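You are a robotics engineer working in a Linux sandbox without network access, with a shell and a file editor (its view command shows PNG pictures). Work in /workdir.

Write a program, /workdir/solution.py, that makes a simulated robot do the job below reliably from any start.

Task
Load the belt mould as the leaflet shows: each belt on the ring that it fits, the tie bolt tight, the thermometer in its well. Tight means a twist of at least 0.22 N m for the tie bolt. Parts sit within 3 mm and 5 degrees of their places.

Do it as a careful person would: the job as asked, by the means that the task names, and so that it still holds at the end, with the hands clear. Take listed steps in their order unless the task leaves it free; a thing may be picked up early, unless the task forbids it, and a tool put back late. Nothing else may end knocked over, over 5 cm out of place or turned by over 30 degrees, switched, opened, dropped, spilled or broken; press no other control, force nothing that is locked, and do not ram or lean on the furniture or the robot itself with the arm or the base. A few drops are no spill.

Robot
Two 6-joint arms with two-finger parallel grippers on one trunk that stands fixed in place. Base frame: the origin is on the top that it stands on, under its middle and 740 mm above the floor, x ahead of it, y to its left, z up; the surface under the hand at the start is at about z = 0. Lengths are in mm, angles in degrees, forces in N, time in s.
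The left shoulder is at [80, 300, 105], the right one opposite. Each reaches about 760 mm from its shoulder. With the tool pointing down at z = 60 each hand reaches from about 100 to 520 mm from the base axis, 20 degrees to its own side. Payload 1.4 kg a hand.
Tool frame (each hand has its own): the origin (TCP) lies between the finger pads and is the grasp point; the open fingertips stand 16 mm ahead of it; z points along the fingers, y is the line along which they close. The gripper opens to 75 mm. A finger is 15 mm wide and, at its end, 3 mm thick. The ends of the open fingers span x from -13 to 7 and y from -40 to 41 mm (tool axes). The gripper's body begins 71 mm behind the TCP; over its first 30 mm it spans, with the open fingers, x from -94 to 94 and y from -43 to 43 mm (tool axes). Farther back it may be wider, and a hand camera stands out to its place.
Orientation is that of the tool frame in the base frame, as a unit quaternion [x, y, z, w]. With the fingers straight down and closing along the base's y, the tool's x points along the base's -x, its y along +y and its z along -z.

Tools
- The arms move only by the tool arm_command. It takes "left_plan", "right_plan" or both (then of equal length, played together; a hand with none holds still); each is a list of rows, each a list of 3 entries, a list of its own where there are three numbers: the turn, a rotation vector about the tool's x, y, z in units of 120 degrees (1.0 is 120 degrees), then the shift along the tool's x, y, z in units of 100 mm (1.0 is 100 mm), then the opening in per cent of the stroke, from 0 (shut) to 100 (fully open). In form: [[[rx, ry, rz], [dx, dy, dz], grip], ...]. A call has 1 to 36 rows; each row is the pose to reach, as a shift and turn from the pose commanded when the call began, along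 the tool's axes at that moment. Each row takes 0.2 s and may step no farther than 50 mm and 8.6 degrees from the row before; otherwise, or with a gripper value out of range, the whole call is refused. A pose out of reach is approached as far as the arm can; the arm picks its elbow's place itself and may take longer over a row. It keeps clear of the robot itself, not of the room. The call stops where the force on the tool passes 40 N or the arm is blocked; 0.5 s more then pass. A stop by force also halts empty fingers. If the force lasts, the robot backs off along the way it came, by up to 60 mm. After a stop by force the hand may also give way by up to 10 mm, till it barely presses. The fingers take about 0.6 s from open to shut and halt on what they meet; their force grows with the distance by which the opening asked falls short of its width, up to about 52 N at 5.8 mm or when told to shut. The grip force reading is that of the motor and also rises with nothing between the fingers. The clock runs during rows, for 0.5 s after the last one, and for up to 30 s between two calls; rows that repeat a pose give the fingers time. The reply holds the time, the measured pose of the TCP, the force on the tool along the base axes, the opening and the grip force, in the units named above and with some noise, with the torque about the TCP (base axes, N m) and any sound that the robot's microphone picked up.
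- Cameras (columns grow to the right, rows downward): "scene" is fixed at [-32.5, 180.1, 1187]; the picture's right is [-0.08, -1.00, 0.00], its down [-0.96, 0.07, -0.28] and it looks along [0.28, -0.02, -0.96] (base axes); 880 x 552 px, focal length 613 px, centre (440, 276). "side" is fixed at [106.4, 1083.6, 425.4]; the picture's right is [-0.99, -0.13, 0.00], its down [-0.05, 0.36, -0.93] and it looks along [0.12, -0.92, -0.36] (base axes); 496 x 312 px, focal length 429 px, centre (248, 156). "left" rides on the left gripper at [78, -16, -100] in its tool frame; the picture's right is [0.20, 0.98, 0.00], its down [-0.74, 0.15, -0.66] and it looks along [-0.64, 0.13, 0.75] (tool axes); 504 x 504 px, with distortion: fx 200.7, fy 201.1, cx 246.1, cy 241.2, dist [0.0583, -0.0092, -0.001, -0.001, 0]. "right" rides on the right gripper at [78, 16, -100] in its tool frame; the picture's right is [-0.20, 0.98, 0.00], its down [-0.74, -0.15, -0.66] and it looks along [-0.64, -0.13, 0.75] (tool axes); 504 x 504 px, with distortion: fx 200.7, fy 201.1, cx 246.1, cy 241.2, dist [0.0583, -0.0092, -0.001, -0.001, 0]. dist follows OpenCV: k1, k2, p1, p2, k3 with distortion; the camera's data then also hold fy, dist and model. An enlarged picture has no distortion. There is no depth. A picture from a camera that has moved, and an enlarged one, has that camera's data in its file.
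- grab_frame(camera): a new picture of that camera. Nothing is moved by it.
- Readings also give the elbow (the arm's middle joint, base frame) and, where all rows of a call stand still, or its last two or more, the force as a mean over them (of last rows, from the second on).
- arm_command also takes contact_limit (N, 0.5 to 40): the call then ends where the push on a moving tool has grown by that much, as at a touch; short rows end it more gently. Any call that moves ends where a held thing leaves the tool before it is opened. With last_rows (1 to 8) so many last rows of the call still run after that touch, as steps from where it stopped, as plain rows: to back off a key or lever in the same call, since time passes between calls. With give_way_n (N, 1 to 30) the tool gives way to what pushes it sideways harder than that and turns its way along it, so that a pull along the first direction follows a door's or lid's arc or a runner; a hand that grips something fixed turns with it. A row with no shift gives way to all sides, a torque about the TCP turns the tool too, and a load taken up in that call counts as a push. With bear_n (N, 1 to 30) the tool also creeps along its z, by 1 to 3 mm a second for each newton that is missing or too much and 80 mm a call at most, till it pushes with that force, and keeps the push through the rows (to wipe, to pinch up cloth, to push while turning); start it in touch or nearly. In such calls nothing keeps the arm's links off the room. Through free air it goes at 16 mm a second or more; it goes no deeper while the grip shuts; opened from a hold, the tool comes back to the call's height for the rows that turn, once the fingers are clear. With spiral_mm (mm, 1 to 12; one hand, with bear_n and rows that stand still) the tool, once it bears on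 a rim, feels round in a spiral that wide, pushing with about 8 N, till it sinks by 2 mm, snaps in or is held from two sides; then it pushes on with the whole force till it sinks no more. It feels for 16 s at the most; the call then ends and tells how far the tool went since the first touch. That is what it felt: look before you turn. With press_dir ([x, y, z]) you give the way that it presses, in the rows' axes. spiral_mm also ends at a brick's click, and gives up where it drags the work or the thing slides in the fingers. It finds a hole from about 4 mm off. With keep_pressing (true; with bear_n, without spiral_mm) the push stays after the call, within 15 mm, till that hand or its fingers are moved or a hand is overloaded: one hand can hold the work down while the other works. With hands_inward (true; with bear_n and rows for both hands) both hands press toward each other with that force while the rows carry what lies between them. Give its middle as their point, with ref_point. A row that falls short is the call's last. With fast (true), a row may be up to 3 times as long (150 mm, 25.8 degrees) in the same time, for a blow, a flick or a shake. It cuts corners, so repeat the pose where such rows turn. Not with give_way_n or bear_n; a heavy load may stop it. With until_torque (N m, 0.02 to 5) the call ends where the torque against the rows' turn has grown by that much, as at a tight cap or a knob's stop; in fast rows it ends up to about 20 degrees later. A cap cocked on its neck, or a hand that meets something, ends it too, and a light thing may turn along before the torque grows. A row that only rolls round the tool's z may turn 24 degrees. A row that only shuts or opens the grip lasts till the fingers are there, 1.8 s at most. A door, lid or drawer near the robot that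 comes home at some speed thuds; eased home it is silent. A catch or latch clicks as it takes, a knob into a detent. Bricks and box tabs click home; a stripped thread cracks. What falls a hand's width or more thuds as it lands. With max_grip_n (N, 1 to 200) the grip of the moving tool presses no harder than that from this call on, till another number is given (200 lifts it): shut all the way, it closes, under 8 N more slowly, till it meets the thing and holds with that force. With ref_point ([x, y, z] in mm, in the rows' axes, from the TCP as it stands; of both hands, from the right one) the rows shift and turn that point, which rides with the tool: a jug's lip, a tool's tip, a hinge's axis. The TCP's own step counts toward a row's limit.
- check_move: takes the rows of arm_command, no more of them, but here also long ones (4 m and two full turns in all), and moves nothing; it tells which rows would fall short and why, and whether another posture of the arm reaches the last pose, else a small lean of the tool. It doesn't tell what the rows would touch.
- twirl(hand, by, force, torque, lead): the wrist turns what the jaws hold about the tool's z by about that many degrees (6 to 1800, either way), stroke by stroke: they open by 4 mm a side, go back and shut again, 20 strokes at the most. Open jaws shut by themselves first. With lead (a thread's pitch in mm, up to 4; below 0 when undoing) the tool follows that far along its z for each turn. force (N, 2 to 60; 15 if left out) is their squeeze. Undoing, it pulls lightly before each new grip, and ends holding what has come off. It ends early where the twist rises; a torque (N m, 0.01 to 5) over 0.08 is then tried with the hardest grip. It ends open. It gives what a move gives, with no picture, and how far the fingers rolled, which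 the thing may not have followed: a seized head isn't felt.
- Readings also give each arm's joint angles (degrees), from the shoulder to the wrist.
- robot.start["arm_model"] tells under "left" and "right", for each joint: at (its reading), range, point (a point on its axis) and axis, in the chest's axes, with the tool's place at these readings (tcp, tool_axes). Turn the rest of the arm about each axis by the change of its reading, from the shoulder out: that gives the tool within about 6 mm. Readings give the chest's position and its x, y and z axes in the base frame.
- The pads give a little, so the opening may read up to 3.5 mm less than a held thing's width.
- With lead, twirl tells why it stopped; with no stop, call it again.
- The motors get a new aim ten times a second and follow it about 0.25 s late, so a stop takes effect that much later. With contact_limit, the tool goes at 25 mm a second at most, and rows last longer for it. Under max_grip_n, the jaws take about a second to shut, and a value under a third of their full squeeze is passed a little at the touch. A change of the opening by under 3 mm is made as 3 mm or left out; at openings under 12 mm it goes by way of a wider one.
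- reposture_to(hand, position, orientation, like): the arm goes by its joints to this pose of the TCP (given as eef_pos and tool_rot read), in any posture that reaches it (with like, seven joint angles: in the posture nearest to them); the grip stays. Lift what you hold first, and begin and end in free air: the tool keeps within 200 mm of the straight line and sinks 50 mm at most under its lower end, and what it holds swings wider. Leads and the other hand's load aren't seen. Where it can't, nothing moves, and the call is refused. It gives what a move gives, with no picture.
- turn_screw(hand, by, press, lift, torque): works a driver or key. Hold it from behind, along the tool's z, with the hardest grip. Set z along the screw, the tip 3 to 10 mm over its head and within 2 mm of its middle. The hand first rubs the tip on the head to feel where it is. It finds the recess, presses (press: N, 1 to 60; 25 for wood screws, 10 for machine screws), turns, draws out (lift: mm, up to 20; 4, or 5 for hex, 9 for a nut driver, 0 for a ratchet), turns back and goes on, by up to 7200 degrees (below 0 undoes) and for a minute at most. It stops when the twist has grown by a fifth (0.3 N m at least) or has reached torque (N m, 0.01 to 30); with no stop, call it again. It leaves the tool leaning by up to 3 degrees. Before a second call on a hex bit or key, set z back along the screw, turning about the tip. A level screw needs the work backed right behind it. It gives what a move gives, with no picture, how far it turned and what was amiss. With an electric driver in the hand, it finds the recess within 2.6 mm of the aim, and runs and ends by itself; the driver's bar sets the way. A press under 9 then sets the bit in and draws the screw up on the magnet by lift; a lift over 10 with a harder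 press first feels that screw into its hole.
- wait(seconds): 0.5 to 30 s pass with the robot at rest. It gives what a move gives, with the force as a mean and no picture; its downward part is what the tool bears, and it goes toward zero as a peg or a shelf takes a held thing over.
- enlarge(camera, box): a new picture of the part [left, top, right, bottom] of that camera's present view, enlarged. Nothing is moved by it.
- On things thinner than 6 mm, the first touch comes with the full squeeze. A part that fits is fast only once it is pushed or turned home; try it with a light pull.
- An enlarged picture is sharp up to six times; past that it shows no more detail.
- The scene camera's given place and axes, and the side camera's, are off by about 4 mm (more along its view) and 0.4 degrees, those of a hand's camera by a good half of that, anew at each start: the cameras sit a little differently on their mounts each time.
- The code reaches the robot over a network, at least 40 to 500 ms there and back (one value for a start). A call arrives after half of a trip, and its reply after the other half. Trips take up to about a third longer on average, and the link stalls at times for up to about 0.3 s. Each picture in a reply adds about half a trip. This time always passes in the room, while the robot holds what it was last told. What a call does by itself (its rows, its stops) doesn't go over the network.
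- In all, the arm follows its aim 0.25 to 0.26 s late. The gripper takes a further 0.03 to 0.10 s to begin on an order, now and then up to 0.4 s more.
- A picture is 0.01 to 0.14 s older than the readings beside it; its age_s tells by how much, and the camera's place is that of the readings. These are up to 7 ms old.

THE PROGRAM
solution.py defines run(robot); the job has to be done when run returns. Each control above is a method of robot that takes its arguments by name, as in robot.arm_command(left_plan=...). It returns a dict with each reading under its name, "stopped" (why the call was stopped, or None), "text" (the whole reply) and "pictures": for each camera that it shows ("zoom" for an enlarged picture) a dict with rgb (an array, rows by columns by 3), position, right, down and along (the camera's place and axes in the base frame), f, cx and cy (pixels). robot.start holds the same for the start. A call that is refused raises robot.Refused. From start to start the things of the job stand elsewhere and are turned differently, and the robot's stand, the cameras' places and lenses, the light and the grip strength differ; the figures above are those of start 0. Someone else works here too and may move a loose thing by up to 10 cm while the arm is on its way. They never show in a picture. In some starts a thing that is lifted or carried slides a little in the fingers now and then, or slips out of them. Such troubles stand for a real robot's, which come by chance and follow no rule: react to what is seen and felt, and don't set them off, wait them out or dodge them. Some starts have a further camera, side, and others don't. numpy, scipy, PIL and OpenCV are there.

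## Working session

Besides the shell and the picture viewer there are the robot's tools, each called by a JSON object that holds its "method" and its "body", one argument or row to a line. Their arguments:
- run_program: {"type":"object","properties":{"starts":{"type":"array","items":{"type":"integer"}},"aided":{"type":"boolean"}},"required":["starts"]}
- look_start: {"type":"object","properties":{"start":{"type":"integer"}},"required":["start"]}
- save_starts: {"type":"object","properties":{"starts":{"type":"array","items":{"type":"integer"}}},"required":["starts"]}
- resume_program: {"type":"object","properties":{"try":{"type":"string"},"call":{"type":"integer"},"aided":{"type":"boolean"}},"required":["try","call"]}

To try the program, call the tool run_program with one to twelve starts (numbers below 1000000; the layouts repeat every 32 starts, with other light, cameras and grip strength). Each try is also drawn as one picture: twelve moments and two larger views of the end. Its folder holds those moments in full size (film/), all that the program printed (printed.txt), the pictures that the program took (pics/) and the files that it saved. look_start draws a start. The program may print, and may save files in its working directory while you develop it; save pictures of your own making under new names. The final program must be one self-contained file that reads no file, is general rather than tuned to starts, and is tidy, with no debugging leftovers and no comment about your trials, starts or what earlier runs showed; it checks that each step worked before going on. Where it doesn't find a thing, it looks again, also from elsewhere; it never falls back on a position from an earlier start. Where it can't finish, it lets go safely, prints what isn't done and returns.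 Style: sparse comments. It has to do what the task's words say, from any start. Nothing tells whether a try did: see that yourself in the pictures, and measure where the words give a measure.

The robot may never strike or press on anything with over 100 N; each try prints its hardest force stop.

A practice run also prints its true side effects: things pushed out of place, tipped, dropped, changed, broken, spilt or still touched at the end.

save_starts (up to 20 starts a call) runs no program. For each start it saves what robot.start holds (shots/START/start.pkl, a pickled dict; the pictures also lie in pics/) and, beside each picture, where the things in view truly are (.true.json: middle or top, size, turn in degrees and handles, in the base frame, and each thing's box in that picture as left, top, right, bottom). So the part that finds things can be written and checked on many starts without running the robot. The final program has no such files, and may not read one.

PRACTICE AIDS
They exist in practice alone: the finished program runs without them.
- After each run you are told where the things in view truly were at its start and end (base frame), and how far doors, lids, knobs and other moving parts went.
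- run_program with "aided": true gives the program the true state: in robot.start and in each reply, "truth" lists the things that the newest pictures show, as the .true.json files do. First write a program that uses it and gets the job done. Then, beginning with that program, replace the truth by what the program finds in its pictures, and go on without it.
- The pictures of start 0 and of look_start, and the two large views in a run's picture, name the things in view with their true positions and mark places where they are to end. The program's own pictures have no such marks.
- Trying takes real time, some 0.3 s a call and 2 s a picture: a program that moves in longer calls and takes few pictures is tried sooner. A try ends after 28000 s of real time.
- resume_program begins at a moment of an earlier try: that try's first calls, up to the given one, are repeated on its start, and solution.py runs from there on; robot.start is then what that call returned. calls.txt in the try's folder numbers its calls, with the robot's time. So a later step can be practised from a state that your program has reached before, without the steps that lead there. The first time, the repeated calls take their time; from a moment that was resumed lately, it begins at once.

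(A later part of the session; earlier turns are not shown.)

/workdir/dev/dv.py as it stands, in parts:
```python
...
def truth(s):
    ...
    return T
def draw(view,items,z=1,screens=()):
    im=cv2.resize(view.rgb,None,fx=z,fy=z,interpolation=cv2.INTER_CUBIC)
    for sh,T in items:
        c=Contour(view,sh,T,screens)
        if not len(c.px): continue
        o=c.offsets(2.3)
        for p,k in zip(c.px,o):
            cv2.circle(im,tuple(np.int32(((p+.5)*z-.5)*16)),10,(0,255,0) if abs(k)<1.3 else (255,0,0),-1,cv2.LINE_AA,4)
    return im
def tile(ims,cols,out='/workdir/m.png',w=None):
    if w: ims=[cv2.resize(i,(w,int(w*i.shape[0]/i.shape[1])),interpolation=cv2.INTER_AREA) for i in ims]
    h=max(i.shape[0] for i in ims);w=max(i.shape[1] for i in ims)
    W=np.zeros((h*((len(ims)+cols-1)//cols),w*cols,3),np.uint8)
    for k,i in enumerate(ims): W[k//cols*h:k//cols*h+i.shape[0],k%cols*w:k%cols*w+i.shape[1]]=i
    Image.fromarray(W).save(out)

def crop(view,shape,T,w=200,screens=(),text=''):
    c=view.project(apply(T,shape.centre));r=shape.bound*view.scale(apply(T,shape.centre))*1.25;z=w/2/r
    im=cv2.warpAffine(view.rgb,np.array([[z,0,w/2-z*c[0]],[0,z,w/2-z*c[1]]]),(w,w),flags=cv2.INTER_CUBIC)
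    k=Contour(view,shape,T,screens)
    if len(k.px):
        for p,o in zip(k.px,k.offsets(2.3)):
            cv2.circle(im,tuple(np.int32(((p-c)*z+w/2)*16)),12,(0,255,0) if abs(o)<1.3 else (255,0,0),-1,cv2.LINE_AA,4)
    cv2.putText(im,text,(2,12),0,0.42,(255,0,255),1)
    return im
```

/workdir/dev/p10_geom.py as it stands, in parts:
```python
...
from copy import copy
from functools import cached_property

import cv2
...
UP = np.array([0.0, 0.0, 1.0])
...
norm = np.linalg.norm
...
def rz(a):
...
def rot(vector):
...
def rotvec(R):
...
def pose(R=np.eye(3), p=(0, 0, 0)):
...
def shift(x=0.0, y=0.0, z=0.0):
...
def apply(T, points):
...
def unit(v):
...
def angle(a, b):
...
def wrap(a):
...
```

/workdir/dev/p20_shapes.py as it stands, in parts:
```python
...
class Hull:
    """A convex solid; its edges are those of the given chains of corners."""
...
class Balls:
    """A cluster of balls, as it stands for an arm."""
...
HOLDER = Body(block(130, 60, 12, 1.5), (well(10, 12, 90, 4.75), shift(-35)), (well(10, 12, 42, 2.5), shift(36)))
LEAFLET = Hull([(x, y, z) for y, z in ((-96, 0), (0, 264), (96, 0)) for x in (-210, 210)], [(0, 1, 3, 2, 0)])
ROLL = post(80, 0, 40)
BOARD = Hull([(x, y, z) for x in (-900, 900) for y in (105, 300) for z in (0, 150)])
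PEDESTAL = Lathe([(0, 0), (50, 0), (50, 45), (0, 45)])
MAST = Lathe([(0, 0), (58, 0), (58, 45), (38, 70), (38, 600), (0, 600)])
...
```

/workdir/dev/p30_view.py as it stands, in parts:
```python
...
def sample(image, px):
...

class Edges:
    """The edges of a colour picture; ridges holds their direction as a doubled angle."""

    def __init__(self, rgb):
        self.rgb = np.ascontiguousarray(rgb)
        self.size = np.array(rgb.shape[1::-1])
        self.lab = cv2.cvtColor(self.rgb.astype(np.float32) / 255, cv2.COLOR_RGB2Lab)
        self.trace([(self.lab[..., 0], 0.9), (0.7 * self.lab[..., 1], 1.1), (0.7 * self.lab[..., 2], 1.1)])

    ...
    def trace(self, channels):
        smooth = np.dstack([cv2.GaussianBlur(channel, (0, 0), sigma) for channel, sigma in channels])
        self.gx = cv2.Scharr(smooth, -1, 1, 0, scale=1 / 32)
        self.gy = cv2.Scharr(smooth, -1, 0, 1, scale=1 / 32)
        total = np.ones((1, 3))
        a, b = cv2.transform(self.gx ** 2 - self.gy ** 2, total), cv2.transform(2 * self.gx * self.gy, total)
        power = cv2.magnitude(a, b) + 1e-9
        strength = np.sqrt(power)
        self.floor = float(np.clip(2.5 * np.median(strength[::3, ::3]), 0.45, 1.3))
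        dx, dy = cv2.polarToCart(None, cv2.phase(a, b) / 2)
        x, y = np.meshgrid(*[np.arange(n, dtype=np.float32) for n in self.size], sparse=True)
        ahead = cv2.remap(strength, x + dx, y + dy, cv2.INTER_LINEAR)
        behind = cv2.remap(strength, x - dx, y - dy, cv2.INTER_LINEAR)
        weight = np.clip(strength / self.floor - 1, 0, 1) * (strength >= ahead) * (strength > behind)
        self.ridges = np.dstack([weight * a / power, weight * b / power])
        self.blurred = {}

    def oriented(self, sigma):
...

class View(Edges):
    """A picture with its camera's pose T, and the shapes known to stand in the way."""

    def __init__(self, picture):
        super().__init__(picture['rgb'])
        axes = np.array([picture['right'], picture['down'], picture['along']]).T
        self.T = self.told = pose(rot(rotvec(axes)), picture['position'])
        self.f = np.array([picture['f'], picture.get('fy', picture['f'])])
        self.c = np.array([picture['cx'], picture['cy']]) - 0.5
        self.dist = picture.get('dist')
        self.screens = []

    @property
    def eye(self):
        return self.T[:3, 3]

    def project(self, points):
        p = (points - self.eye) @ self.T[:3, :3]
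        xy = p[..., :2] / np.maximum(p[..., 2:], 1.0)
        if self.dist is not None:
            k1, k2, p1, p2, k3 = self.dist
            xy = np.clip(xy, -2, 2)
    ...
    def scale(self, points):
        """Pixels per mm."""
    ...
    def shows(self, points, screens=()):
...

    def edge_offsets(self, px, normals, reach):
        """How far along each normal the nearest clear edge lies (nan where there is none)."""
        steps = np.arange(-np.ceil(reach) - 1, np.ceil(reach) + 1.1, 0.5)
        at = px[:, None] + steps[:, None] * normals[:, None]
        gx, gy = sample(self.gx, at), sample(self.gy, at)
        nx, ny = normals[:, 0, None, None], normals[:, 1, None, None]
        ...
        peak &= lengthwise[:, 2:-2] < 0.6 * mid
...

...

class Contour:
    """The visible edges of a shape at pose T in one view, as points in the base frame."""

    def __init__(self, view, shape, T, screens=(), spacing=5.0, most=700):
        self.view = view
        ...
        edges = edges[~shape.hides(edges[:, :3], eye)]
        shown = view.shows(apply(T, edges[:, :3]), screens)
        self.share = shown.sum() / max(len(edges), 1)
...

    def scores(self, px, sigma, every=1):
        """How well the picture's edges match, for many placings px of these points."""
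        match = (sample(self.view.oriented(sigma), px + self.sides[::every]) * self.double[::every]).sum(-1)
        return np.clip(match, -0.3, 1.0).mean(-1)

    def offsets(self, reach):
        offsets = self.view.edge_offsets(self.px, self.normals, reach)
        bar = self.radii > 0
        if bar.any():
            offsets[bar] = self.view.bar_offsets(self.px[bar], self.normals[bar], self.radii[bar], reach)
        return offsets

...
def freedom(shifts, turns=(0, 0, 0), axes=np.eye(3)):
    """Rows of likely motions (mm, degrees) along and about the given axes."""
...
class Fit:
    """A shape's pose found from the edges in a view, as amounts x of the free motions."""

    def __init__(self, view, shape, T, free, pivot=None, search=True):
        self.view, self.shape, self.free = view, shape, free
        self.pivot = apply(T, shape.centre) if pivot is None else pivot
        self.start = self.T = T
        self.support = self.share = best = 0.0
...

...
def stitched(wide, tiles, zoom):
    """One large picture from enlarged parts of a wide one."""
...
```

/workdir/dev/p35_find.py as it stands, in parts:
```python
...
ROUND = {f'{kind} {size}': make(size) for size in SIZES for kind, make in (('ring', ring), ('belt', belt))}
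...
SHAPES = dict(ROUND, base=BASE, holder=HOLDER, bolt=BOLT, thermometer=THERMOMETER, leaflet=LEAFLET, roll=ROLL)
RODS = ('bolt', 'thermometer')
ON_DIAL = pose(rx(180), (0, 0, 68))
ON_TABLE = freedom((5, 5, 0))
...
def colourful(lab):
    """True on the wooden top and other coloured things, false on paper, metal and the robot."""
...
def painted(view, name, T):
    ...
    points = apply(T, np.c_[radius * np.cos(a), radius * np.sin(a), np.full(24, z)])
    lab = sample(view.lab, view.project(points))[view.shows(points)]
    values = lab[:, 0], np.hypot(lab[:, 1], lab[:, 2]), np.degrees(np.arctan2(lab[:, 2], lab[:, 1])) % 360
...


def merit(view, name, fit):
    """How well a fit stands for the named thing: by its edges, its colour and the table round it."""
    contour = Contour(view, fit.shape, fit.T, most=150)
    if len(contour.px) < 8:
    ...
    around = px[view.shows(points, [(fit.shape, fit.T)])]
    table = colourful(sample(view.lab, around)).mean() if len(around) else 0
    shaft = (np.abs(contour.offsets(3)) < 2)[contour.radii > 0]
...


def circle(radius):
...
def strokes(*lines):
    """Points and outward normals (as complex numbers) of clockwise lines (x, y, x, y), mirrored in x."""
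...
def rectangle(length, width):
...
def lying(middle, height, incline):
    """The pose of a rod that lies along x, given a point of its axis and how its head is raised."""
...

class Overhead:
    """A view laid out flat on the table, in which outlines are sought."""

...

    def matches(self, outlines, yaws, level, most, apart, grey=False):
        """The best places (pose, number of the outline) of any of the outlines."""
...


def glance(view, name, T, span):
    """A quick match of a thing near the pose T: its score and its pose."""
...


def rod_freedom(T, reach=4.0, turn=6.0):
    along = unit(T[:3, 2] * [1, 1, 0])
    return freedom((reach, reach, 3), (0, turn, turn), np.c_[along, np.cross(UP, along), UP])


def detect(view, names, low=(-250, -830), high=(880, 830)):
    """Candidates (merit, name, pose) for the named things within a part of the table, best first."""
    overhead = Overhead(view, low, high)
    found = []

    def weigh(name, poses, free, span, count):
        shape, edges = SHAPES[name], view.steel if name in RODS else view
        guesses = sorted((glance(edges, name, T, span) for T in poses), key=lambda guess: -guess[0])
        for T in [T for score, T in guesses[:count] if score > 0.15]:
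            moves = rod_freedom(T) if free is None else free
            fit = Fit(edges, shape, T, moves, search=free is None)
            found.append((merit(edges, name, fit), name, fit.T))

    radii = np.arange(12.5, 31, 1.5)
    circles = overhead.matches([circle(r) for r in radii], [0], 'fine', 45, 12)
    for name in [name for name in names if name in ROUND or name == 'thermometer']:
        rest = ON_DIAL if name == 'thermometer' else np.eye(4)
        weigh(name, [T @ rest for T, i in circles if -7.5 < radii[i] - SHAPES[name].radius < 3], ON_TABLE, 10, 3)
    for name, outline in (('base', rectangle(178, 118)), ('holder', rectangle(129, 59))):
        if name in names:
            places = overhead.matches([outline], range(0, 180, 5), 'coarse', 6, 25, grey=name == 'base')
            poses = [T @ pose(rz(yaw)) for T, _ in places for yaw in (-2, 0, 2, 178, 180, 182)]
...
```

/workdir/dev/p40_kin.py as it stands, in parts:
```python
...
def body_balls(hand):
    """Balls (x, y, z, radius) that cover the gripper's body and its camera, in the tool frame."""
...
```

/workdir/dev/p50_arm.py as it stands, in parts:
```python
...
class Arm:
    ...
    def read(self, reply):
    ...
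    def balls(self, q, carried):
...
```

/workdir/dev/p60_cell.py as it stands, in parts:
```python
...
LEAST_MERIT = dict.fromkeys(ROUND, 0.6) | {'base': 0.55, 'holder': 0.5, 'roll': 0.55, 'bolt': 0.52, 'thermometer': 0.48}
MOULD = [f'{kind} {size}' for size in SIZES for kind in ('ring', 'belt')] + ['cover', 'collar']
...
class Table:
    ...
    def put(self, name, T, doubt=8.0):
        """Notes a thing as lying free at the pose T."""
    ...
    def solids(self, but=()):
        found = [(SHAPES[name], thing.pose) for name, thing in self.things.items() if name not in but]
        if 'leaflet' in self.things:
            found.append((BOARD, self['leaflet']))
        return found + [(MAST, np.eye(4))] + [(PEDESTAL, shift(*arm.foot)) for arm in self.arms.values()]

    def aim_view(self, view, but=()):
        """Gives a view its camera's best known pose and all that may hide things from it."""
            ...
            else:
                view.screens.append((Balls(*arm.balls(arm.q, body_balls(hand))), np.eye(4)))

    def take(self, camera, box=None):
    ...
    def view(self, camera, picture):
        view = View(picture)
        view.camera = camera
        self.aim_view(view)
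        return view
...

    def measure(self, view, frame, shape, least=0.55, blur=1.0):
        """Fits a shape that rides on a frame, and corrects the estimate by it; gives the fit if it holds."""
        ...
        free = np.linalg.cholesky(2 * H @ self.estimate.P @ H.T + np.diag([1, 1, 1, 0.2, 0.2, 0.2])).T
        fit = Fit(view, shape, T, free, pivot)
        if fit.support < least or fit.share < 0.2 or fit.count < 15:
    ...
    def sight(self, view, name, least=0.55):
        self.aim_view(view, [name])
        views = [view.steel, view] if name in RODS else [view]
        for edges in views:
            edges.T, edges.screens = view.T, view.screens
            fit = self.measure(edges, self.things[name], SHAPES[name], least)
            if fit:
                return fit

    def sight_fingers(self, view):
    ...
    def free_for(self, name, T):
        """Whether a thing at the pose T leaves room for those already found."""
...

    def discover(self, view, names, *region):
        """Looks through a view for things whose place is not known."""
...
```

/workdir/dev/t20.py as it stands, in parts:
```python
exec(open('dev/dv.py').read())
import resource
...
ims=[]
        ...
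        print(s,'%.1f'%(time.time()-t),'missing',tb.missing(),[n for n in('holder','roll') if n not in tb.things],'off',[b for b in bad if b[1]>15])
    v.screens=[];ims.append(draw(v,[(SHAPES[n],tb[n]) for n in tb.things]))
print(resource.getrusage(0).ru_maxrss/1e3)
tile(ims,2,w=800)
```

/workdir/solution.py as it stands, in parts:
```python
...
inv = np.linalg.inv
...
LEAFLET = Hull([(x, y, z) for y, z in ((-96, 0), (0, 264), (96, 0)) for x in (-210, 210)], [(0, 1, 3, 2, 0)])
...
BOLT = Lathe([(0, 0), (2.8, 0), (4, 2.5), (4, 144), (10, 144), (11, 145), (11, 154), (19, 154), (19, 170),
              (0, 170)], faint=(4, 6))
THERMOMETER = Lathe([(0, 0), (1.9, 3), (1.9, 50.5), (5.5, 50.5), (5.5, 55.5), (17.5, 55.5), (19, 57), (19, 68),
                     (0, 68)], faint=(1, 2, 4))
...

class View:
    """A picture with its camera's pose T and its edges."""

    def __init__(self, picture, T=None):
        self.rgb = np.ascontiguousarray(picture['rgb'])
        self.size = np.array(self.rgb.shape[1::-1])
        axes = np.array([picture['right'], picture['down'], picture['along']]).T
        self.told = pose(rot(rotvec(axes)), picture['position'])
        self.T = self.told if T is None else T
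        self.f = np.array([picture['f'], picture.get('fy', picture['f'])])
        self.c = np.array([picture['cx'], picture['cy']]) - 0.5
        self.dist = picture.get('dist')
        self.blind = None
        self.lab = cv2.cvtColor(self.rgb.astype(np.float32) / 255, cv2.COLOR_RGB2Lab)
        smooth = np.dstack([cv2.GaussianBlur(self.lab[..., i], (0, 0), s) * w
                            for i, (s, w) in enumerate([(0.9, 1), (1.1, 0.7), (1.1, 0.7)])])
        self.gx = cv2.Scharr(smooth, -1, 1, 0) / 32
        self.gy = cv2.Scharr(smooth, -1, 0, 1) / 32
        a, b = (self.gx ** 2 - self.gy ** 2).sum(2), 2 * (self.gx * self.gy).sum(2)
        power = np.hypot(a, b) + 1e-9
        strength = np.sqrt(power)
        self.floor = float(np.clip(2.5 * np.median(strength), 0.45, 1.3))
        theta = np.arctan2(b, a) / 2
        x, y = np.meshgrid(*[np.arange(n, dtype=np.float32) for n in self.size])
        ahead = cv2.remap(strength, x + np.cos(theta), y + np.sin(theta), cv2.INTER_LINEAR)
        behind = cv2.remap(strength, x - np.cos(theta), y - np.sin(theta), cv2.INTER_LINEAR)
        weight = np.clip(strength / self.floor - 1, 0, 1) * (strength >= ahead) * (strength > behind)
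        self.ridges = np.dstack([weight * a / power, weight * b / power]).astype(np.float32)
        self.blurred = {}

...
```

View /workdir/m.png

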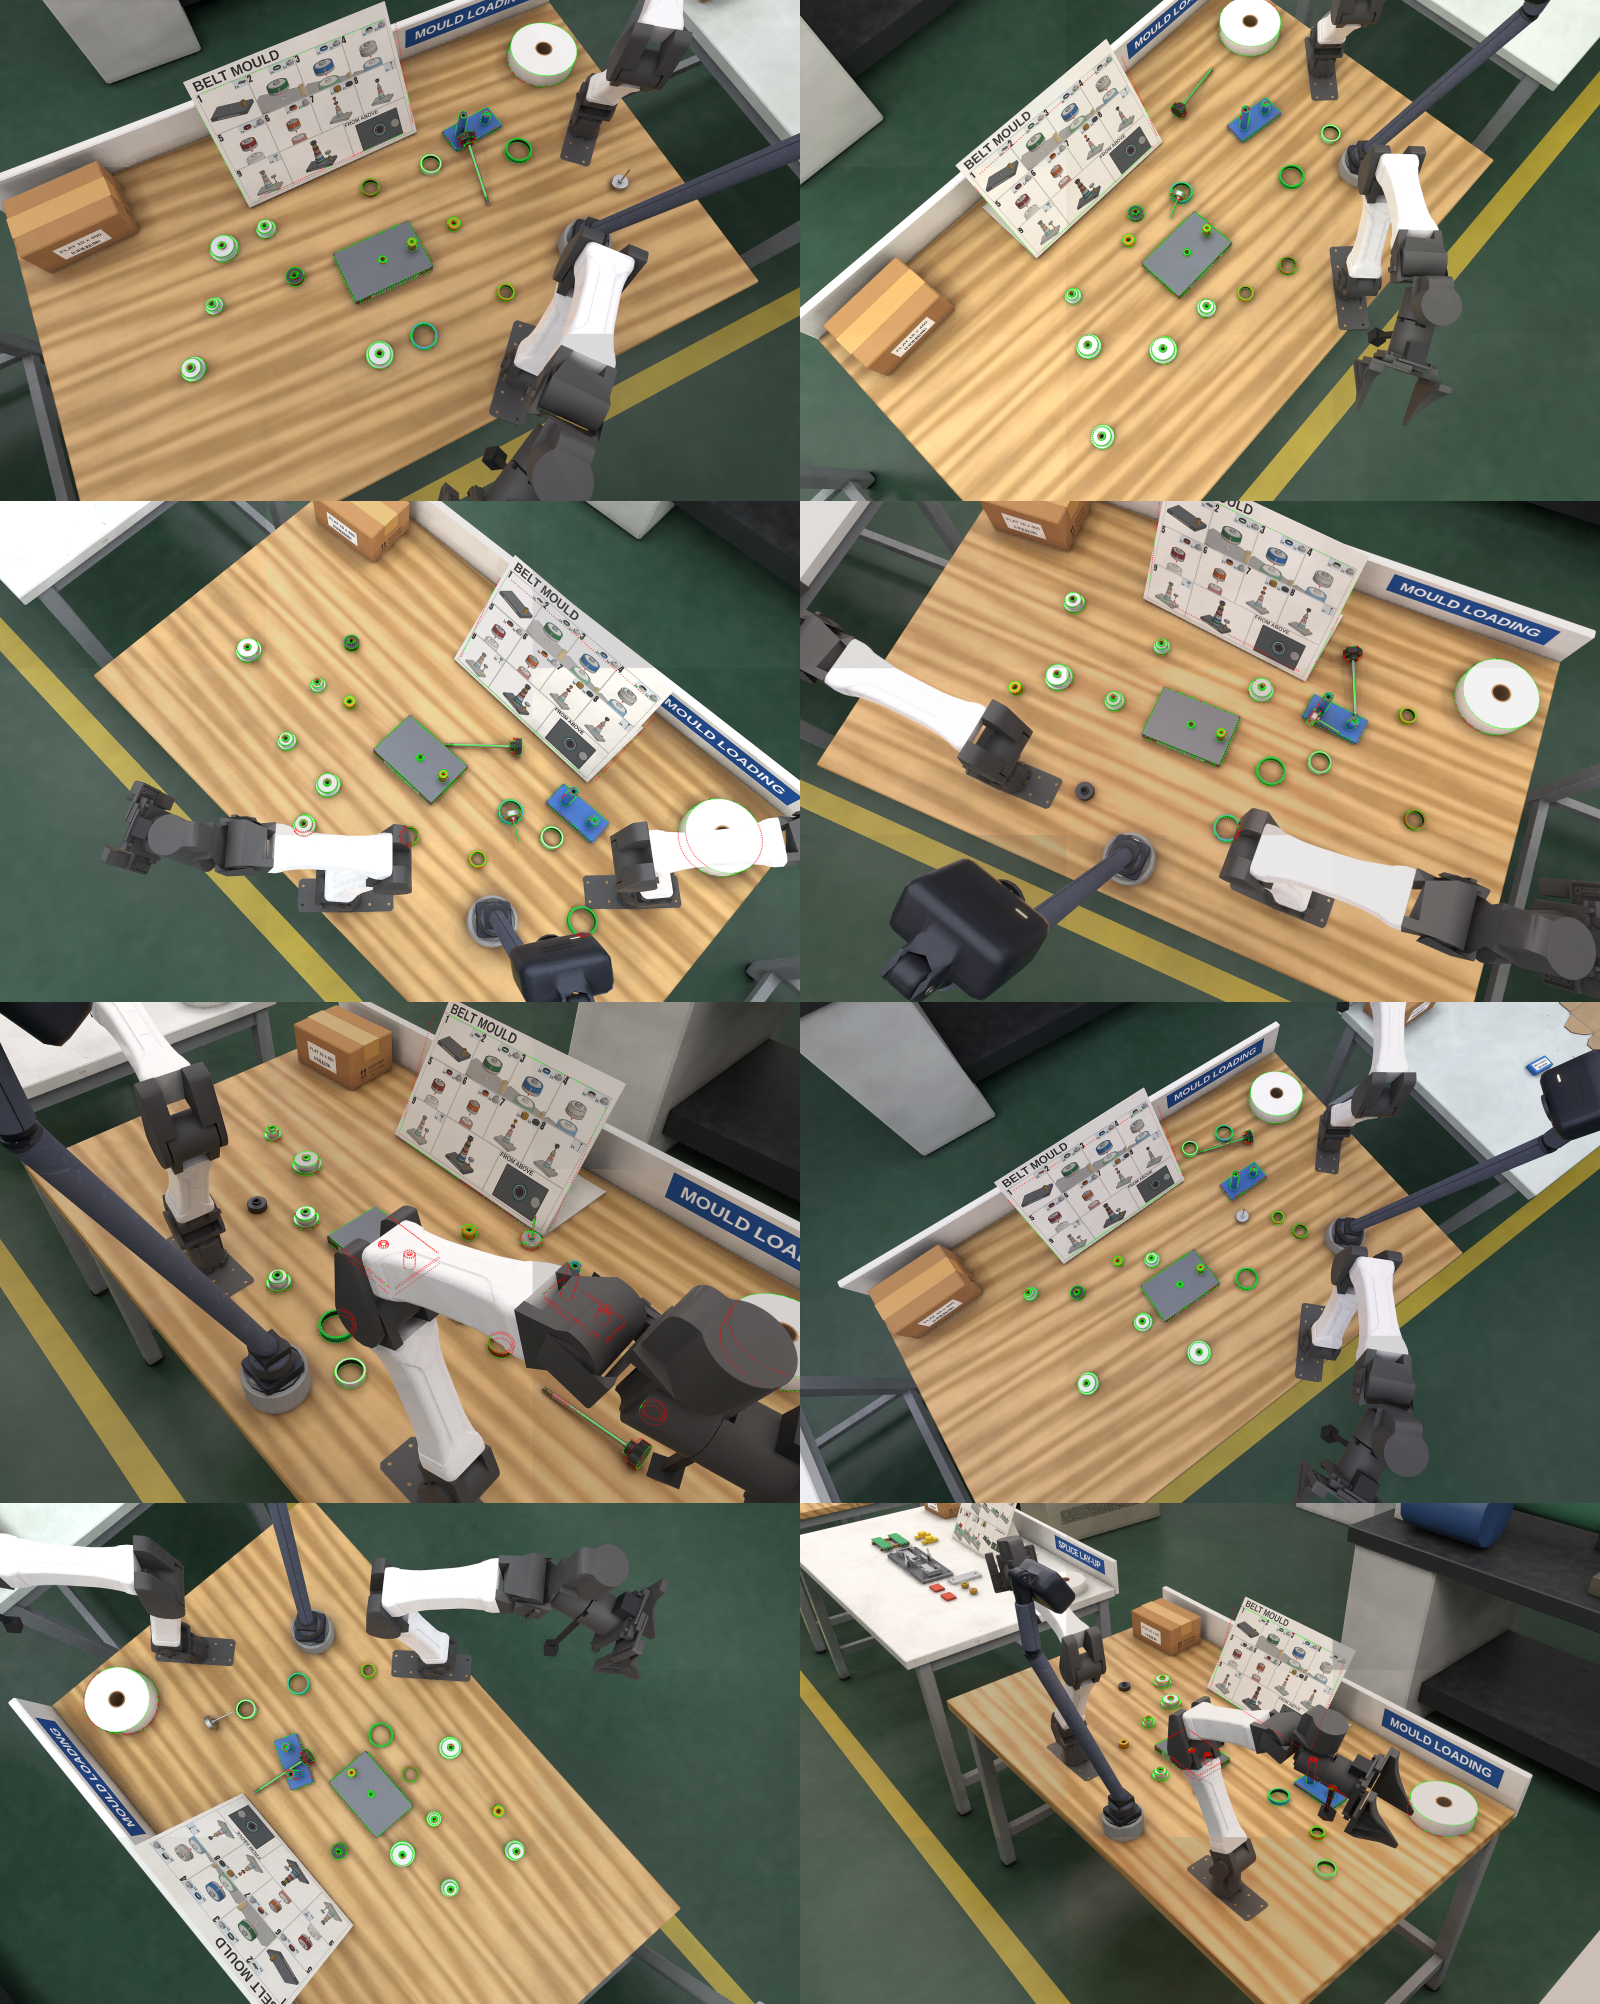

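```bash
cd /workdir; python - <<'E'
p='dev/p30_view.py';s=open(p).read()
head=s[:s.index("class Edges:")]
tail=s[s.index("class Contour:"):]
offs=s[s.index("    def edge_offsets("):s.index("class Contour:")]
geo=s[s.index("    @property\n    def eye(self):"):s.index("    def edge_offsets(")]
trace=s[s.index("        self.gx = cv2.Scharr"):s.index("class View(")]
edges='''def lab_of(rgb):
    return cv2.cvtColor(rgb.astype(np.float32) / 255, cv2.COLOR_RGB2Lab)


class Edges:
    """The edges of a colour picture; ridges holds their direction as a doubled angle.

    With steel, they are those of grey and black things against colour, without highlights.
    """

    def __init__(self, rgb, steel=False):
        light, a, b = cv2.split(lab_of(rgb))
        channels = light, 0.7 * a, 0.7 * b
        if steel:
            red, green, blue = cv2.split(np.log(rgb.astype(np.float32) + 25))
            channels = np.minimum(light, 38), 45 * (red - blue), 25 * (red - green)
        smooth = cv2.merge([cv2.GaussianBlur(c, (0, 0), sigma) for c, sigma in zip(channels, (0.9, 1.1, 1.1))])
'''+trace.replace("for n in self.size]","for n in rgb.shape[1::-1]]").rstrip()+'\n\n'+offs
view='''class View:
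    """A picture with its camera's pose T, and the shapes known to stand in the way."""

    def __init__(self, picture, camera=None):
        self.rgb, self.camera = picture['rgb'], camera
        self.size = np.array(self.rgb.shape[1::-1])
        axes = np.array([picture['right'], picture['down'], picture['along']]).T
        self.T = pose(rot(rotvec(axes)), picture['position'])
        self.f = np.array([picture['f'], picture.get('fy', picture['f'])])
        self.c = np.array([picture['cx'], picture['cy']]) - 0.5
        self.dist = picture.get('dist')
        self.screens, self.traced, self.edges = [], {}, None

    def part(self, point, radius, steel=False):
        """The part of the view round a point, with its edges."""
        centre, half = self.project(point), radius * self.scale(point) * 1.2 + 12
        low = np.int32(np.clip((centre - half) // 48 * 48, 0, self.size - 48))
        high = np.int32(np.clip((centre + half) // 48 * 48 + 48, low + 48, self.size))
        part, key = copy(self), (*low, *high, steel)
        part.rgb, part.c, part.size = self.rgb[low[1]:high[1], low[0]:high[0]], self.c - low, high - low
        if key not in self.traced:
            self.traced[key] = Edges(part.rgb, steel)
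        part.edges = self.traced[key]
        return part

    def colours(self, px):
        return lab_of(sample(self.rgb, px)[None])[0]

'''+geo.rstrip()+'\n\n\n'
tail=tail.replace("self.view.oriented","self.view.edges.oriented").replace("self.view.edge_offsets","self.view.edges.edge_offsets").replace("self.view.bar_offsets","self.view.edges.bar_offsets")
tail=tail.replace("def __init__(self, view, shape, T, screens=(), spacing=5.0, most=700):","def __init__(self, view, shape, T, spacing=5.0, most=700):").replace("edges[:, :3]), screens)","edges[:, :3]))")
tail=tail.replace('''pivot=None, search=True):
        self.view, self.shape, self.free = view, shape, free
        self.pivot = apply(T, shape.centre) if pivot is None else pivot
''','''steel=False, search=True):
        self.shape, self.free, self.pivot = shape, free, apply(T, shape.centre)
        self.view = view.part(self.pivot, shape.bound + 2 * norm(free[:, :3], axis=0).max(), steel)
''')
open(p,'w').write(head+edges+view+tail)

p='dev/p10_geom.py';s=open(p).read()
s=s.replace("from functools import cached_property\n","");open(p,'w').write(s)

p='dev/p35_find.py';s=open(p).read()
s=s.replace("lab = sample(view.lab, view.project(points))[view.shows(points)]","lab = view.colours(view.project(points))[view.shows(points)]")
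s=s.replace('''def merit(view, name, fit):
    """How well a fit stands for the named thing: by its edges, its colour and the table round it."""
''','''def merit(name, fit):
    """How well a fit stands for the named thing: by its edges, its colour and the table round it."""
    view = fit.view
''').replace("colourful(sample(view.lab, around))","colourful(view.colours(around))")
s=s[:s.index("class Overhead:")]+'''def rod_freedom(T, reach=4.0, turn=6.0):
    along = unit(T[:3, 2] * [1, 1, 0])
    return freedom((reach, reach, 3), (0, turn, turn), np.c_[along, np.cross(UP, along), UP])


class Search:
    """Seeks things in a view by their outlines, with the view laid out flat on the table."""

    def __init__(self, view, low=(-150, -800), high=(860, 800)):
        self.view, self.low = view, np.array(low, float)
        x, y = np.meshgrid(np.arange(low[0], high[0], 4.0), np.arange(low[1], high[1], 4.0))
        points = np.stack([x + 1.5, y + 1.5, np.full_like(x, 13)], -1)
        px = cv2.resize(view.project(points).astype(np.float32), None, fx=4, fy=4)
        flat = cv2.remap(view.rgb, px, None, cv2.INTER_LINEAR, borderMode=cv2.BORDER_REPLICATE)
        seen = view.shows(points.reshape(-1, 3)).reshape(x.shape).astype(np.float32)
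        table = cv2.GaussianBlur(colourful(lab_of(flat)).astype(np.float32), (0, 0), 0.8)
        self.levels = {}
        for level, cell, blur in (('fine', 2, 1.6), ('coarse', 4, 4.0), ('steel', 2, 2.0)):
            mask = cv2.resize(seen, None, fx=4 / cell, fy=4 / cell)
            field = Edges(flat, level == 'steel').oriented(blur)[::cell, ::cell] @ np.complex64([1, 1j])
            layers = np.array([field / np.maximum(np.abs(field), 1), table[::cell, ::cell] - 0.5]) * mask
            self.levels[level] = cell, fft.fft2(layers, [fft.next_fast_len(n + 100 // cell) for n in mask.shape])
        radii = np.arange(12.5, 31, 1.5)
        self.circles = [(T, radii[i]) for T, i in self.matches([circle(r) for r in radii], [0], 'fine', 50, 12)]

'''+s[s.index("    def matches("):s.index("def glance(")].rstrip()+'''

    def glance(self, name, T, span):
        """A quick match of a thing near the pose T: its score and its pose."""
        shape = SHAPES[name]
        middle = apply(T, shape.centre)
        view = self.view.part(middle, max(shape.bound, 35) + span, name in RODS)
        contour = Contour(view, shape, T, most=80)
        if contour.share < 0.4:
            return 0.0, T
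        offsets = np.mgrid[-span:span + 1:1.25, -span:span + 1:1.25, 0:1].reshape(3, -1).T
        steps = view.project(middle + offsets) - view.project(middle)
        scores = contour.scores(contour.px + steps[:, None], max(1.3, round(view.scale(middle))))
        T = shift(*offsets[scores.argmax()]) @ T
        return scores.max() * (1 if painted(view, name, T) else 0.5), T

    def guesses(self, name):
        """Groups of rough poses of a thing: (poses, their freedom, how far off, how many to try)."""
        if name in ROUND or name == 'thermometer':
            rest = ON_DIAL if name == 'thermometer' else np.eye(4)
            yield [T @ rest for T, radius in self.circles if -7.5 < radius - SHAPES[name].radius < 4], ON_TABLE, 10, 3
        if name in PLATES:
            places = self.matches([PLATES[name]], range(0, 180, 5), 'coarse', 6, 25, grey=name == 'base')
            poses = [T @ pose(rz(yaw)) for T, _ in places for yaw in (-2, 0, 2, 178, 180, 182)]
            yield poses, freedom((4, 4, 0), (0, 0, 2.5)), 8, 6
        if name == 'roll':
            yield [T for T, _ in self.matches([circle(82)], [0], 'coarse', 4, 30)], ON_TABLE, 28, 2
        if name in RODS:
            outline, step, rests = LYING[name]
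            places = self.matches([outline], range(0, 360, step), 'steel', 20, 10, grey=True)
            yield [T @ pose(rz(yaw)) @ rest for T, _ in places for yaw in (0, 180) for rest in rests], None, 10, 5

    def candidates(self, name, allowed):
        """Poses that the named thing may have, as (merit, name, pose)."""
        for poses, free, span, count in self.guesses(name):
            glances = sorted((self.glance(name, T, span) for T in poses if allowed(name, T)), key=lambda g: -g[0])
            for T in [T for score, T in glances[:count] if score > 0.15]:
                moves = rod_freedom(T) if free is None else free
                fit = Fit(self.view, SHAPES[name], T, moves, name in RODS, search=name in RODS)
                yield merit(name, fit), name, fit.T
'''
s=s.replace('''def rod_freedom(T''','''PLATES = {'base': rectangle(178, 118), 'holder': rectangle(129, 59)}
LYING = {'bolt': (strokes((-80, 3.2, 55, 3.2), (68, 8, 68, 18), (70, 19, 84, 19), (85, 18, 85, 0)), 4,
                  [lying(85, 12, 6), lying(85, 18, 9), lying(85, 17, 1)]),
         'thermometer': (strokes((-30, 1.9, 12, 1.9), (20, 6, 20, 18), (22, 19, 33, 19), (35, 18, 35, 0)), 10,
                         [lying(34, 12, 19), lying(34, 20, 0), lying(34, 16, 10)])}


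def rod_freedom(T''',1)
open(p,'w').write(s)

p='dev/p60_cell.py';s=open(p).read()
s=s.replace('''        view = View(picture)
        view.camera = camera
''','''        view = View(picture, camera)
''')
s=s.replace("least=0.55, blur=1.0):","least=0.55, blur=1.0, steel=False):").replace("Fit(view, shape, T, free, pivot)","Fit(view, shape, T, free, steel)")
s=s.replace('''        views = [view.steel, view] if name in RODS else [view]
        for edges in views:
            edges.T, edges.screens = view.T, view.screens
            fit = self.measure(edges, self.things[name], SHAPES[name], least)
            if fit:
                return fit
''','''        thing, shape = self.things[name], SHAPES[name]
        return (self.measure(view, thing, shape, least, steel=name in RODS)
                or self.measure(view, thing, shape, least, steel=name not in RODS))
''')
s=s[:s.index("    def discover(self")]+'''    def discover(self, search, names):
        self.aim_view(search.view)
        found = [each for name in names if name not in self.things for each in search.candidates(name, self.free_for)]
        for score, name, T in sorted(found, key=lambda each: -each[0]):
            if name not in self.things and score > LEAST_MERIT[name] and self.free_for(name, T):
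                self.put(name, T, 15.0)
                self.sight(search.view, name, 0.4)

    def discover_leaflet(self, view):
        self.aim_view(view)
        base = self['base']
        free = freedom((40, 25, 0), (0, 0, 5), base[:3, :3])
        fit = max((Fit(view, LEAFLET, base @ shift(x, 330), free, True) for x in (-110, -50, 10)),
                  key=lambda fit: fit.support * fit.share ** 0.3)
        if fit.support > 0.4 and fit.share > 0.3:
            self.put('leaflet', fit.T)

    def survey(self, view, *region):
        """Adds what a view shows of the things not yet found, the large ones first."""
        search = Search(view, *region)
        self.discover(search, ['base', 'holder', 'roll'])
        if 'base' in self.things and 'leaflet' not in self.things:
            self.discover_leaflet(view)
        self.discover(search, MOULD)
        self.discover(search, RODS)
'''
open(p,'w').write(s)

p='dev/dv.py';s=open(p).read()
s=s[:s.index("def draw(")]+'''def dots(im,view,shape,T,f,steel=False,r=12):
    v=view.part(apply(T,shape.centre),shape.bound,steel);k=Contour(v,shape,T)
    if len(k.px):
        for p,o in zip(k.px-v.c+view.c,k.offsets(2.3)):
            cv2.circle(im,tuple(np.int32(f(p)*16)),r,(0,255,0) if abs(o)<1.3 else (255,0,0),-1,cv2.LINE_AA,4)
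def draw(view,items,z=1,r=12):
    im=cv2.resize(view.rgb,None,fx=z,fy=z,interpolation=cv2.INTER_CUBIC)
    for sh,T in items: dots(im,view,sh,T,lambda p:(p+.5)*z-.5,sh in(BOLT,THERMOMETER,LEAFLET),r)
    return im
def crop(view,shape,T,w=200,text='',steel=False,k=1.25):
    c=view.project(apply(T,shape.centre));r=shape.bound*view.scale(apply(T,shape.centre))*k;z=w/2/r
    im=cv2.warpAffine(view.rgb,np.array([[z,0,w/2-z*c[0]],[0,z,w/2-z*c[1]]]),(w,w),flags=cv2.INTER_CUBIC)
    dots(im,view,shape,T,lambda p:(p-c)*z+w/2,steel)
    cv2.putText(im,text,(2,12),0,0.42,(255,0,255),1)
    return im
'''+s[s.index("def tile("):s.index("def crop(")]
open(p,'w').write(s)
p='dev/t20.py';s=open(p).read()
s=s.replace("    v.screens=[];ims.append(draw(v,[(SHAPES[n],tb[n]) for n in tb.things]))","""    v.screens=[]
    if 'leaflet' in tb.things: ims.append(crop(v,LEAFLET,tb['leaflet'],380,str(s),True,1.1))
    del v""").replace("tile(ims,2,w=800)","tile(ims,4)")
s=s.replace("ims=[]","""ims=[]
_c=Search.candidates
def cand(self,name,allowed):
    r=list(_c(self,name,allowed))
    if name in('cover','thermometer'): print('   ',name,[(round(m,2),int(norm((T[:3,3]-tr[name]['centre'])[:2]))) for m,_,T in r])
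    return r
Search.candidates=cand""")
open(p,'w').write(s)
E
python dev/t20.py 7 10 14 16 20 25 27 40 | sed 's/np.float64//g'
```

```text
    cover [((0.82), 0), ((0.48), 259), ((0.3), 269)]
    thermometer [((0.25), 387), ((0.2), 321), ((0.08), 320), ((0.12), 528), ((0.12), 324), ((0.17), 322)]
7 8.7 missing ['belt 48', 'collar', 'bolt', 'thermometer'] ['holder'] off []
    thermometer [((0.18), 188), ((0.17), 182), ((0.16), 229), ((0.16), 324), ((0.21), 333)]
7 5.3 missing ['thermometer'] [] off []
    cover [((0.88), 7), ((0.51), 375), ((0.5), 375)]
    thermometer [((0.18), 432), ((0.67), 43), ((0.67), 43), ((0.56), 43), ((0.58), 39), ((0.63), 45)]
10 8.2 missing ['belt 60', 'belt 48'] ['holder'] off []
10 2.2 missing [] [] off []
    cover [((0.82), 9), ((0.82), 9), ((0.31), 599)]
    thermometer [((0.26), 183), ((0.59), 43), ((0.59), 43), ((0.49), 41), ((0.52), 41), ((0.07), 372)]
14 8.6 missing ['ring 54'] ['roll'] off []
14 1.5 missing [] [] off []
    cover [((0.49), 676), ((0.5), 676), ((0.36), 208)]
    thermometer [((0.08), 737), ((0.35), 187), ((0.38), 188), ((0.09), 153), ((0.09), 149), ((0.08), 152)]
16 7.3 missing ['ring 54', 'ring 48', 'belt 48', 'cover', 'bolt', 'thermometer'] ['holder'] off []
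    cover [((0.33), 453), ((0.29), 664)]
    thermometer [((0.5), 36), ((0.33), 602), ((0.53), 36), ((0.13), 1042), ((0.19), 1058)]
16 5.4 missing ['cover'] [] off []
    cover [((0.38), 553), ((0.39), 553), ((0.42), 533)]
    thermometer [((0.46), 10), ((0.02), 455), ((0.02), 407), ((0.15), 780), ((0.09), 777), ((0.09), 779), ((0.23), 750), ((0.23), 751)]
20 9.2 missing ['leaflet', 'ring 54', 'belt 54', 'cover', 'collar', 'thermometer'] [] off []
    cover [((0.51), 533), ((0.51), 533), ((0.16), 613)]
    thermometer [((0.75), 10), ((0.74), 10), ((0.06), 230), ((0.04), 709), ((0.05), 693), ((0.09), 713), ((0.04), 710), ((0.05), 693)]
20 3.6 missing ['ring 54', 'belt 54', 'cover'] [] off []
    cover [((0.88), 4), ((0.35), 126), ((0.4), 219)]
    thermometer [((0.13), 174), ((0.04), 106), ((0.03), 97), ((0.08), 97), ((0.27), 113), ((0.06), 309)]
25 7.8 missing ['belt 42', 'belt 36', 'thermometer'] [] off []
    thermometer [((0.61), 9), ((0.22), 786), ((0.17), 765), ((0.14), 763), ((0.13), 415), ((0.19), 782)]
25 2.7 missing [] [] off []
    cover [((0.83), 7), ((0.51), 257), ((0.21), 210)]
    thermometer [((0.1), 286), ((0.05), 609), ((0.08), 221), ((0.23), 187), ((0.2), 222), ((0.07), 221), ((0.6), 43)]
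27 8.4 missing ['leaflet', 'belt 36'] ['roll'] off []
27 2.1 missing ['leaflet'] [] off []
    cover [((0.52), 216), ((0.38), 209), ((0.5), 216)]
    thermometer [((0.18), 760), ((0.19), 328), ((0.1), 329), ((0.09), 640), ((0.06), 642), ((0.0), 815)]
40 7.7 missing ['belt 60', 'ring 48', 'belt 42', 'cover', 'collar', 'bolt', 'thermometer'] [] off []
    cover [((0.2), 821)]
    thermometer [((0.14), 718), ((0.05), 758), ((0.23), 355), ((0.28), 398), ((0.09), 641), ((0.09), 642), ((0.09), 357)]
40 4.7 missing ['belt 60', 'ring 48', 'belt 42', 'cover', 'collar', 'bolt', 'thermometer'] [] off []
1067.864
```

View /workdir/m.png

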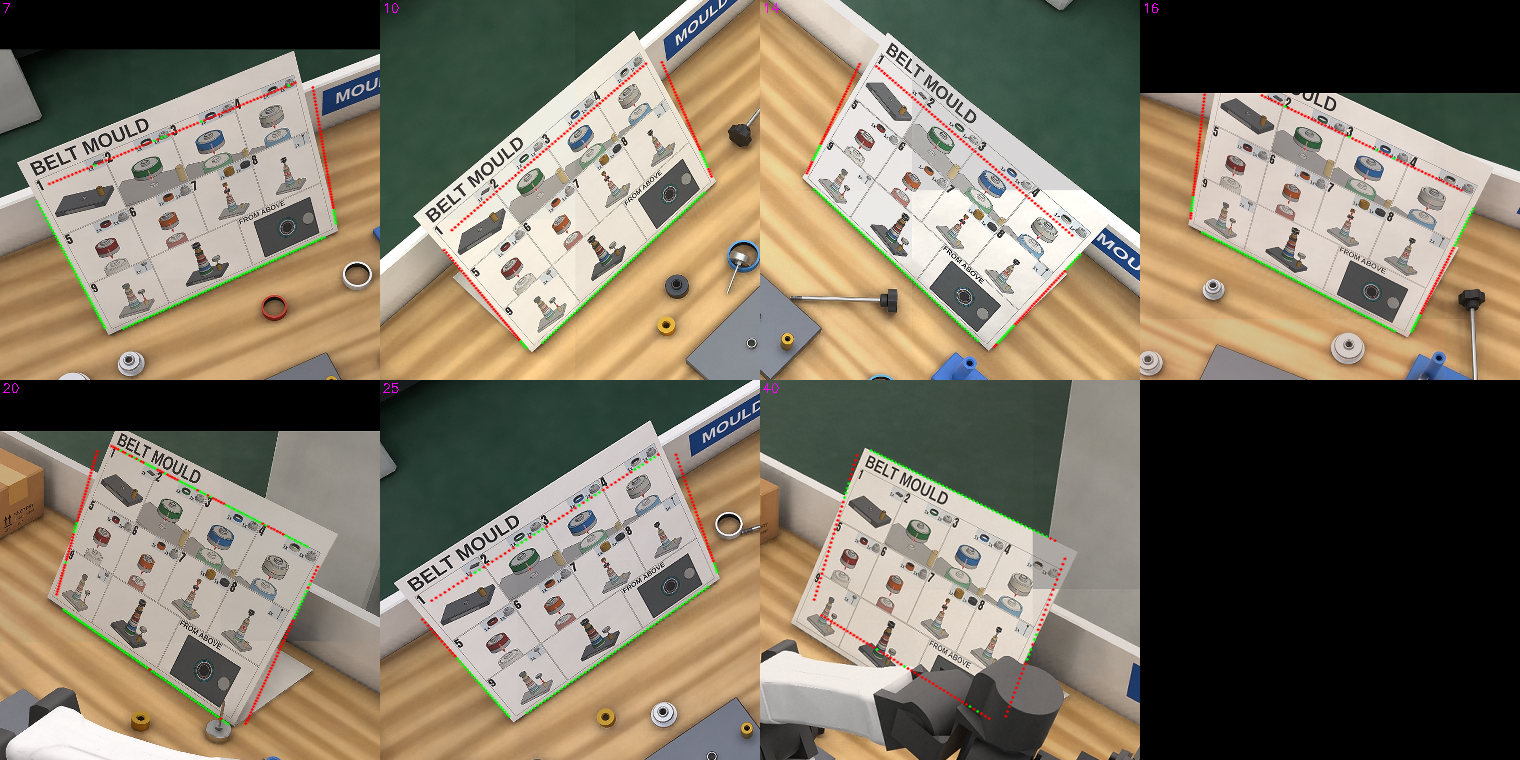

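```bash
cd /workdir; python - <<'E'
p='dev/p20_shapes.py';s=open(p).read()
s=s.replace("((-96, 0), (0, 264), (96, 0))","((-96, 0), (38, 265), (96, 0))");open(p,'w').write(s)
p='dev/p30_view.py';s=open(p).read()
s=s.replace('''        if key not in self.traced:
''','''        if key not in self.traced:
            if sum(edges.gx.size for edges in self.traced.values()) > 3e6:
                self.traced.clear()
''');open(p,'w').write(s)
p='dev/p60_cell.py';s=open(p).read()
s=s.replace('''        found = [(SHAPES[name], thing.pose) for name, thing in self.things.items() if name not in but]
        if 'leaflet' in self.things:
            found.append((BOARD, self['leaflet']))
        return found + [(MAST, np.eye(4))] + [(PEDESTAL, shift(*arm.foot)) for arm in self.arms.values()]
''','''        return [(SHAPES[name], thing.pose) for name, thing in self.things.items() if name not in but]
''').replace('''                view.screens.append((Balls(*arm.balls(arm.q, body_balls(hand))), np.eye(4)))
''','''                centres, radii = arm.balls(arm.q, body_balls(hand))
                view.screens.append((Balls(centres, 0.75 * radii), np.eye(4)))
''');open(p,'w').write(s)
p='dev/t20.py';s=open(p).read()
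s=s.replace("if name in('cover','thermometer')","if 0").replace("380,str","250,str").replace("tile(ims,4)","tile(ims,4)");open(p,'w').write(s)
E
python dev/t20.py 7 10 14 16 20 25 27 40 | sed 's/np.float64//g'
```

```text
7 9.5 missing ['belt 48', 'bolt'] ['holder'] off []
7 4.0 missing [] [] off []
10 8.4 missing ['belt 60', 'belt 48'] ['holder'] off []
10 2.1 missing [] [] off []
14 8.8 missing ['ring 54'] [] off []
14 1.4 missing [] [] off []
16 8.1 missing ['ring 54', 'ring 48', 'belt 48', 'bolt', 'thermometer'] ['holder'] off []
16 5.2 missing [] [] off []
20 9.8 missing ['ring 54', 'belt 54', 'collar', 'thermometer'] [] off []
20 2.9 missing ['ring 54', 'belt 54'] [] off []
25 7.8 missing ['belt 42', 'belt 36', 'thermometer'] [] off []
25 2.7 missing [] [] off []
27 8.0 missing ['belt 36'] ['roll'] off []
27 1.3 missing [] [] off []
40 7.2 missing ['ring 48', 'belt 42', 'bolt', 'thermometer'] [] off []
40 4.0 missing ['ring 48', 'belt 42', 'bolt', 'thermometer'] [] off []
458.664
```

View /workdir/m.png

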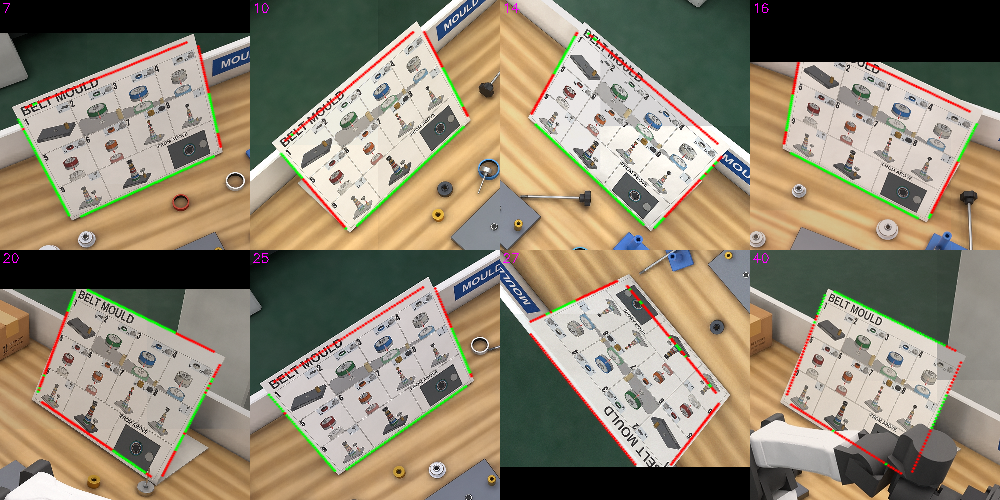

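```bash
cd /workdir; cat > dev/t21.py <<'E'
exec(open('dev/dv.py').read())
for s in (7,10,25,20,27):
    L=pickle.load(open(f'runs/009_start{s}/log.pkl','rb'));tr=truth(s)
    S=[l for l in L if l[0]=='scene'][1];v=View(stitched(S[1],S[2],2.4));x=tr['leaflet'];b=tr['base']
    T=pose(rz(x['yaw']),(*x['centre'][:2],0));o=[]
    for r in (44,48,52,56,60):
        sh=Hull([(x,y,z) for y,z in((-96,0),(r,265),(96,0)) for x in(-210,210)],[(0,1,3,2,0)])
        f=Fit(v,sh,T,freedom((6,6,4),(0.3,0.3,1)),True);o.append(round(f.support,2))
    print(s,x['yaw']-b['yaw'],x['size'],o,apply(inv(pose(rz(b['yaw']),b['centre'])),x['centre']))
E
python dev/t21.py; python - <<'E'
exec(open('/workdir/dev/dv.py').read())
o=[]
for s in range(32):
    t=truth(s)
    if 'leaflet' in t and 'base' in t:
        x,b=t['leaflet'],t['base'];o.append((s,*apply(inv(pose(rz(b['yaw']),b['centre'])),x['centre'])[:2].round(),wrap(x['yaw']-b['yaw'])))
print(np.array(o).T.astype(int))
E
```

```text
[[ 22]
 [-11]
 [317]
 [ -2]]Traceback (most recent call last):
  File "/workdir/dev/t21.py", line 4, in <module>
    S=[l for l in L if l[0]=='scene'][1];v=View(stitched(S[1],S[2],2.4));x=tr['leaflet'];b=tr['base']
                                                                           ~~^^^^^^^^^^^
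KeyError: 'leaflet'
```

```bash
cd /workdir; cat > dev/t21.py <<'E'
exec(open('dev/dv.py').read())
for s in (7,10,25,20,27,14):
    L=pickle.load(open(f'runs/009_start{s}/log.pkl','rb'));tr=truth(s)
    S=[l for l in L if l[0]=='scene'][1];v=View(stitched(S[1],S[2],2.4));b=tr['base']
    B=pose(rz(b['yaw']),(*b['centre'][:2],0));o=[]
    for r in (46,50,54,58,62):
        sh=Hull([(x,y,z) for y,z in((-96,0),(r,265),(96,0)) for x in(-210,210)],[(0,1,3,2,0)])
        f=max((Fit(v,sh,B@shift(x,330),freedom((40,25,3),(0,0,5),B[:3,:3]),True) for x in(-100,-30)),key=lambda f:f.support);o.append((round(f.support,2),(inv(B)@f.T)[:2,3].round().tolist()))
    print(s,o)
E
python dev/t21.py
```

```text
7 [(0.79, [-9.0, 343.0]), (0.93, [-10.0, 349.0]), (0.84, [-10.0, 348.0]), (0.7, [-9.0, 345.0]), (0.71, [-9.0, 342.0])]
10 [(0.58, [-38.0, 348.0]), (0.55, [-38.0, 347.0]), (0.82, [-37.0, 347.0]), (0.56, [-38.0, 343.0]), (0.56, [-38.0, 340.0])]
25 [(0.66, [-22.0, 349.0]), (0.89, [-22.0, 349.0]), (0.8, [-22.0, 347.0]), (0.71, [-22.0, 344.0]), (0.71, [-22.0, 341.0])]
20 [(0.63, [-26.0, 350.0]), (0.78, [-29.0, 353.0]), (0.73, [-32.0, 355.0]), (0.7, [-43.0, 361.0]), (0.7, [-39.0, 366.0])]
27 [(0.67, [-9.0, 332.0]), (0.65, [-8.0, 332.0]), (0.64, [-8.0, 332.0]), (0.6, [-8.0, 332.0]), (0.94, [-8.0, 331.0])]Traceback (most recent call last):
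  File "/workdir/dev/t21.py", line 4, in <module>
    S=[l for l in L if l[0]=='scene'][1];v=View(stitched(S[1],S[2],2.4));b=tr['base']
                                                                           ~~^^^^^^^^
KeyError: 'base'
```

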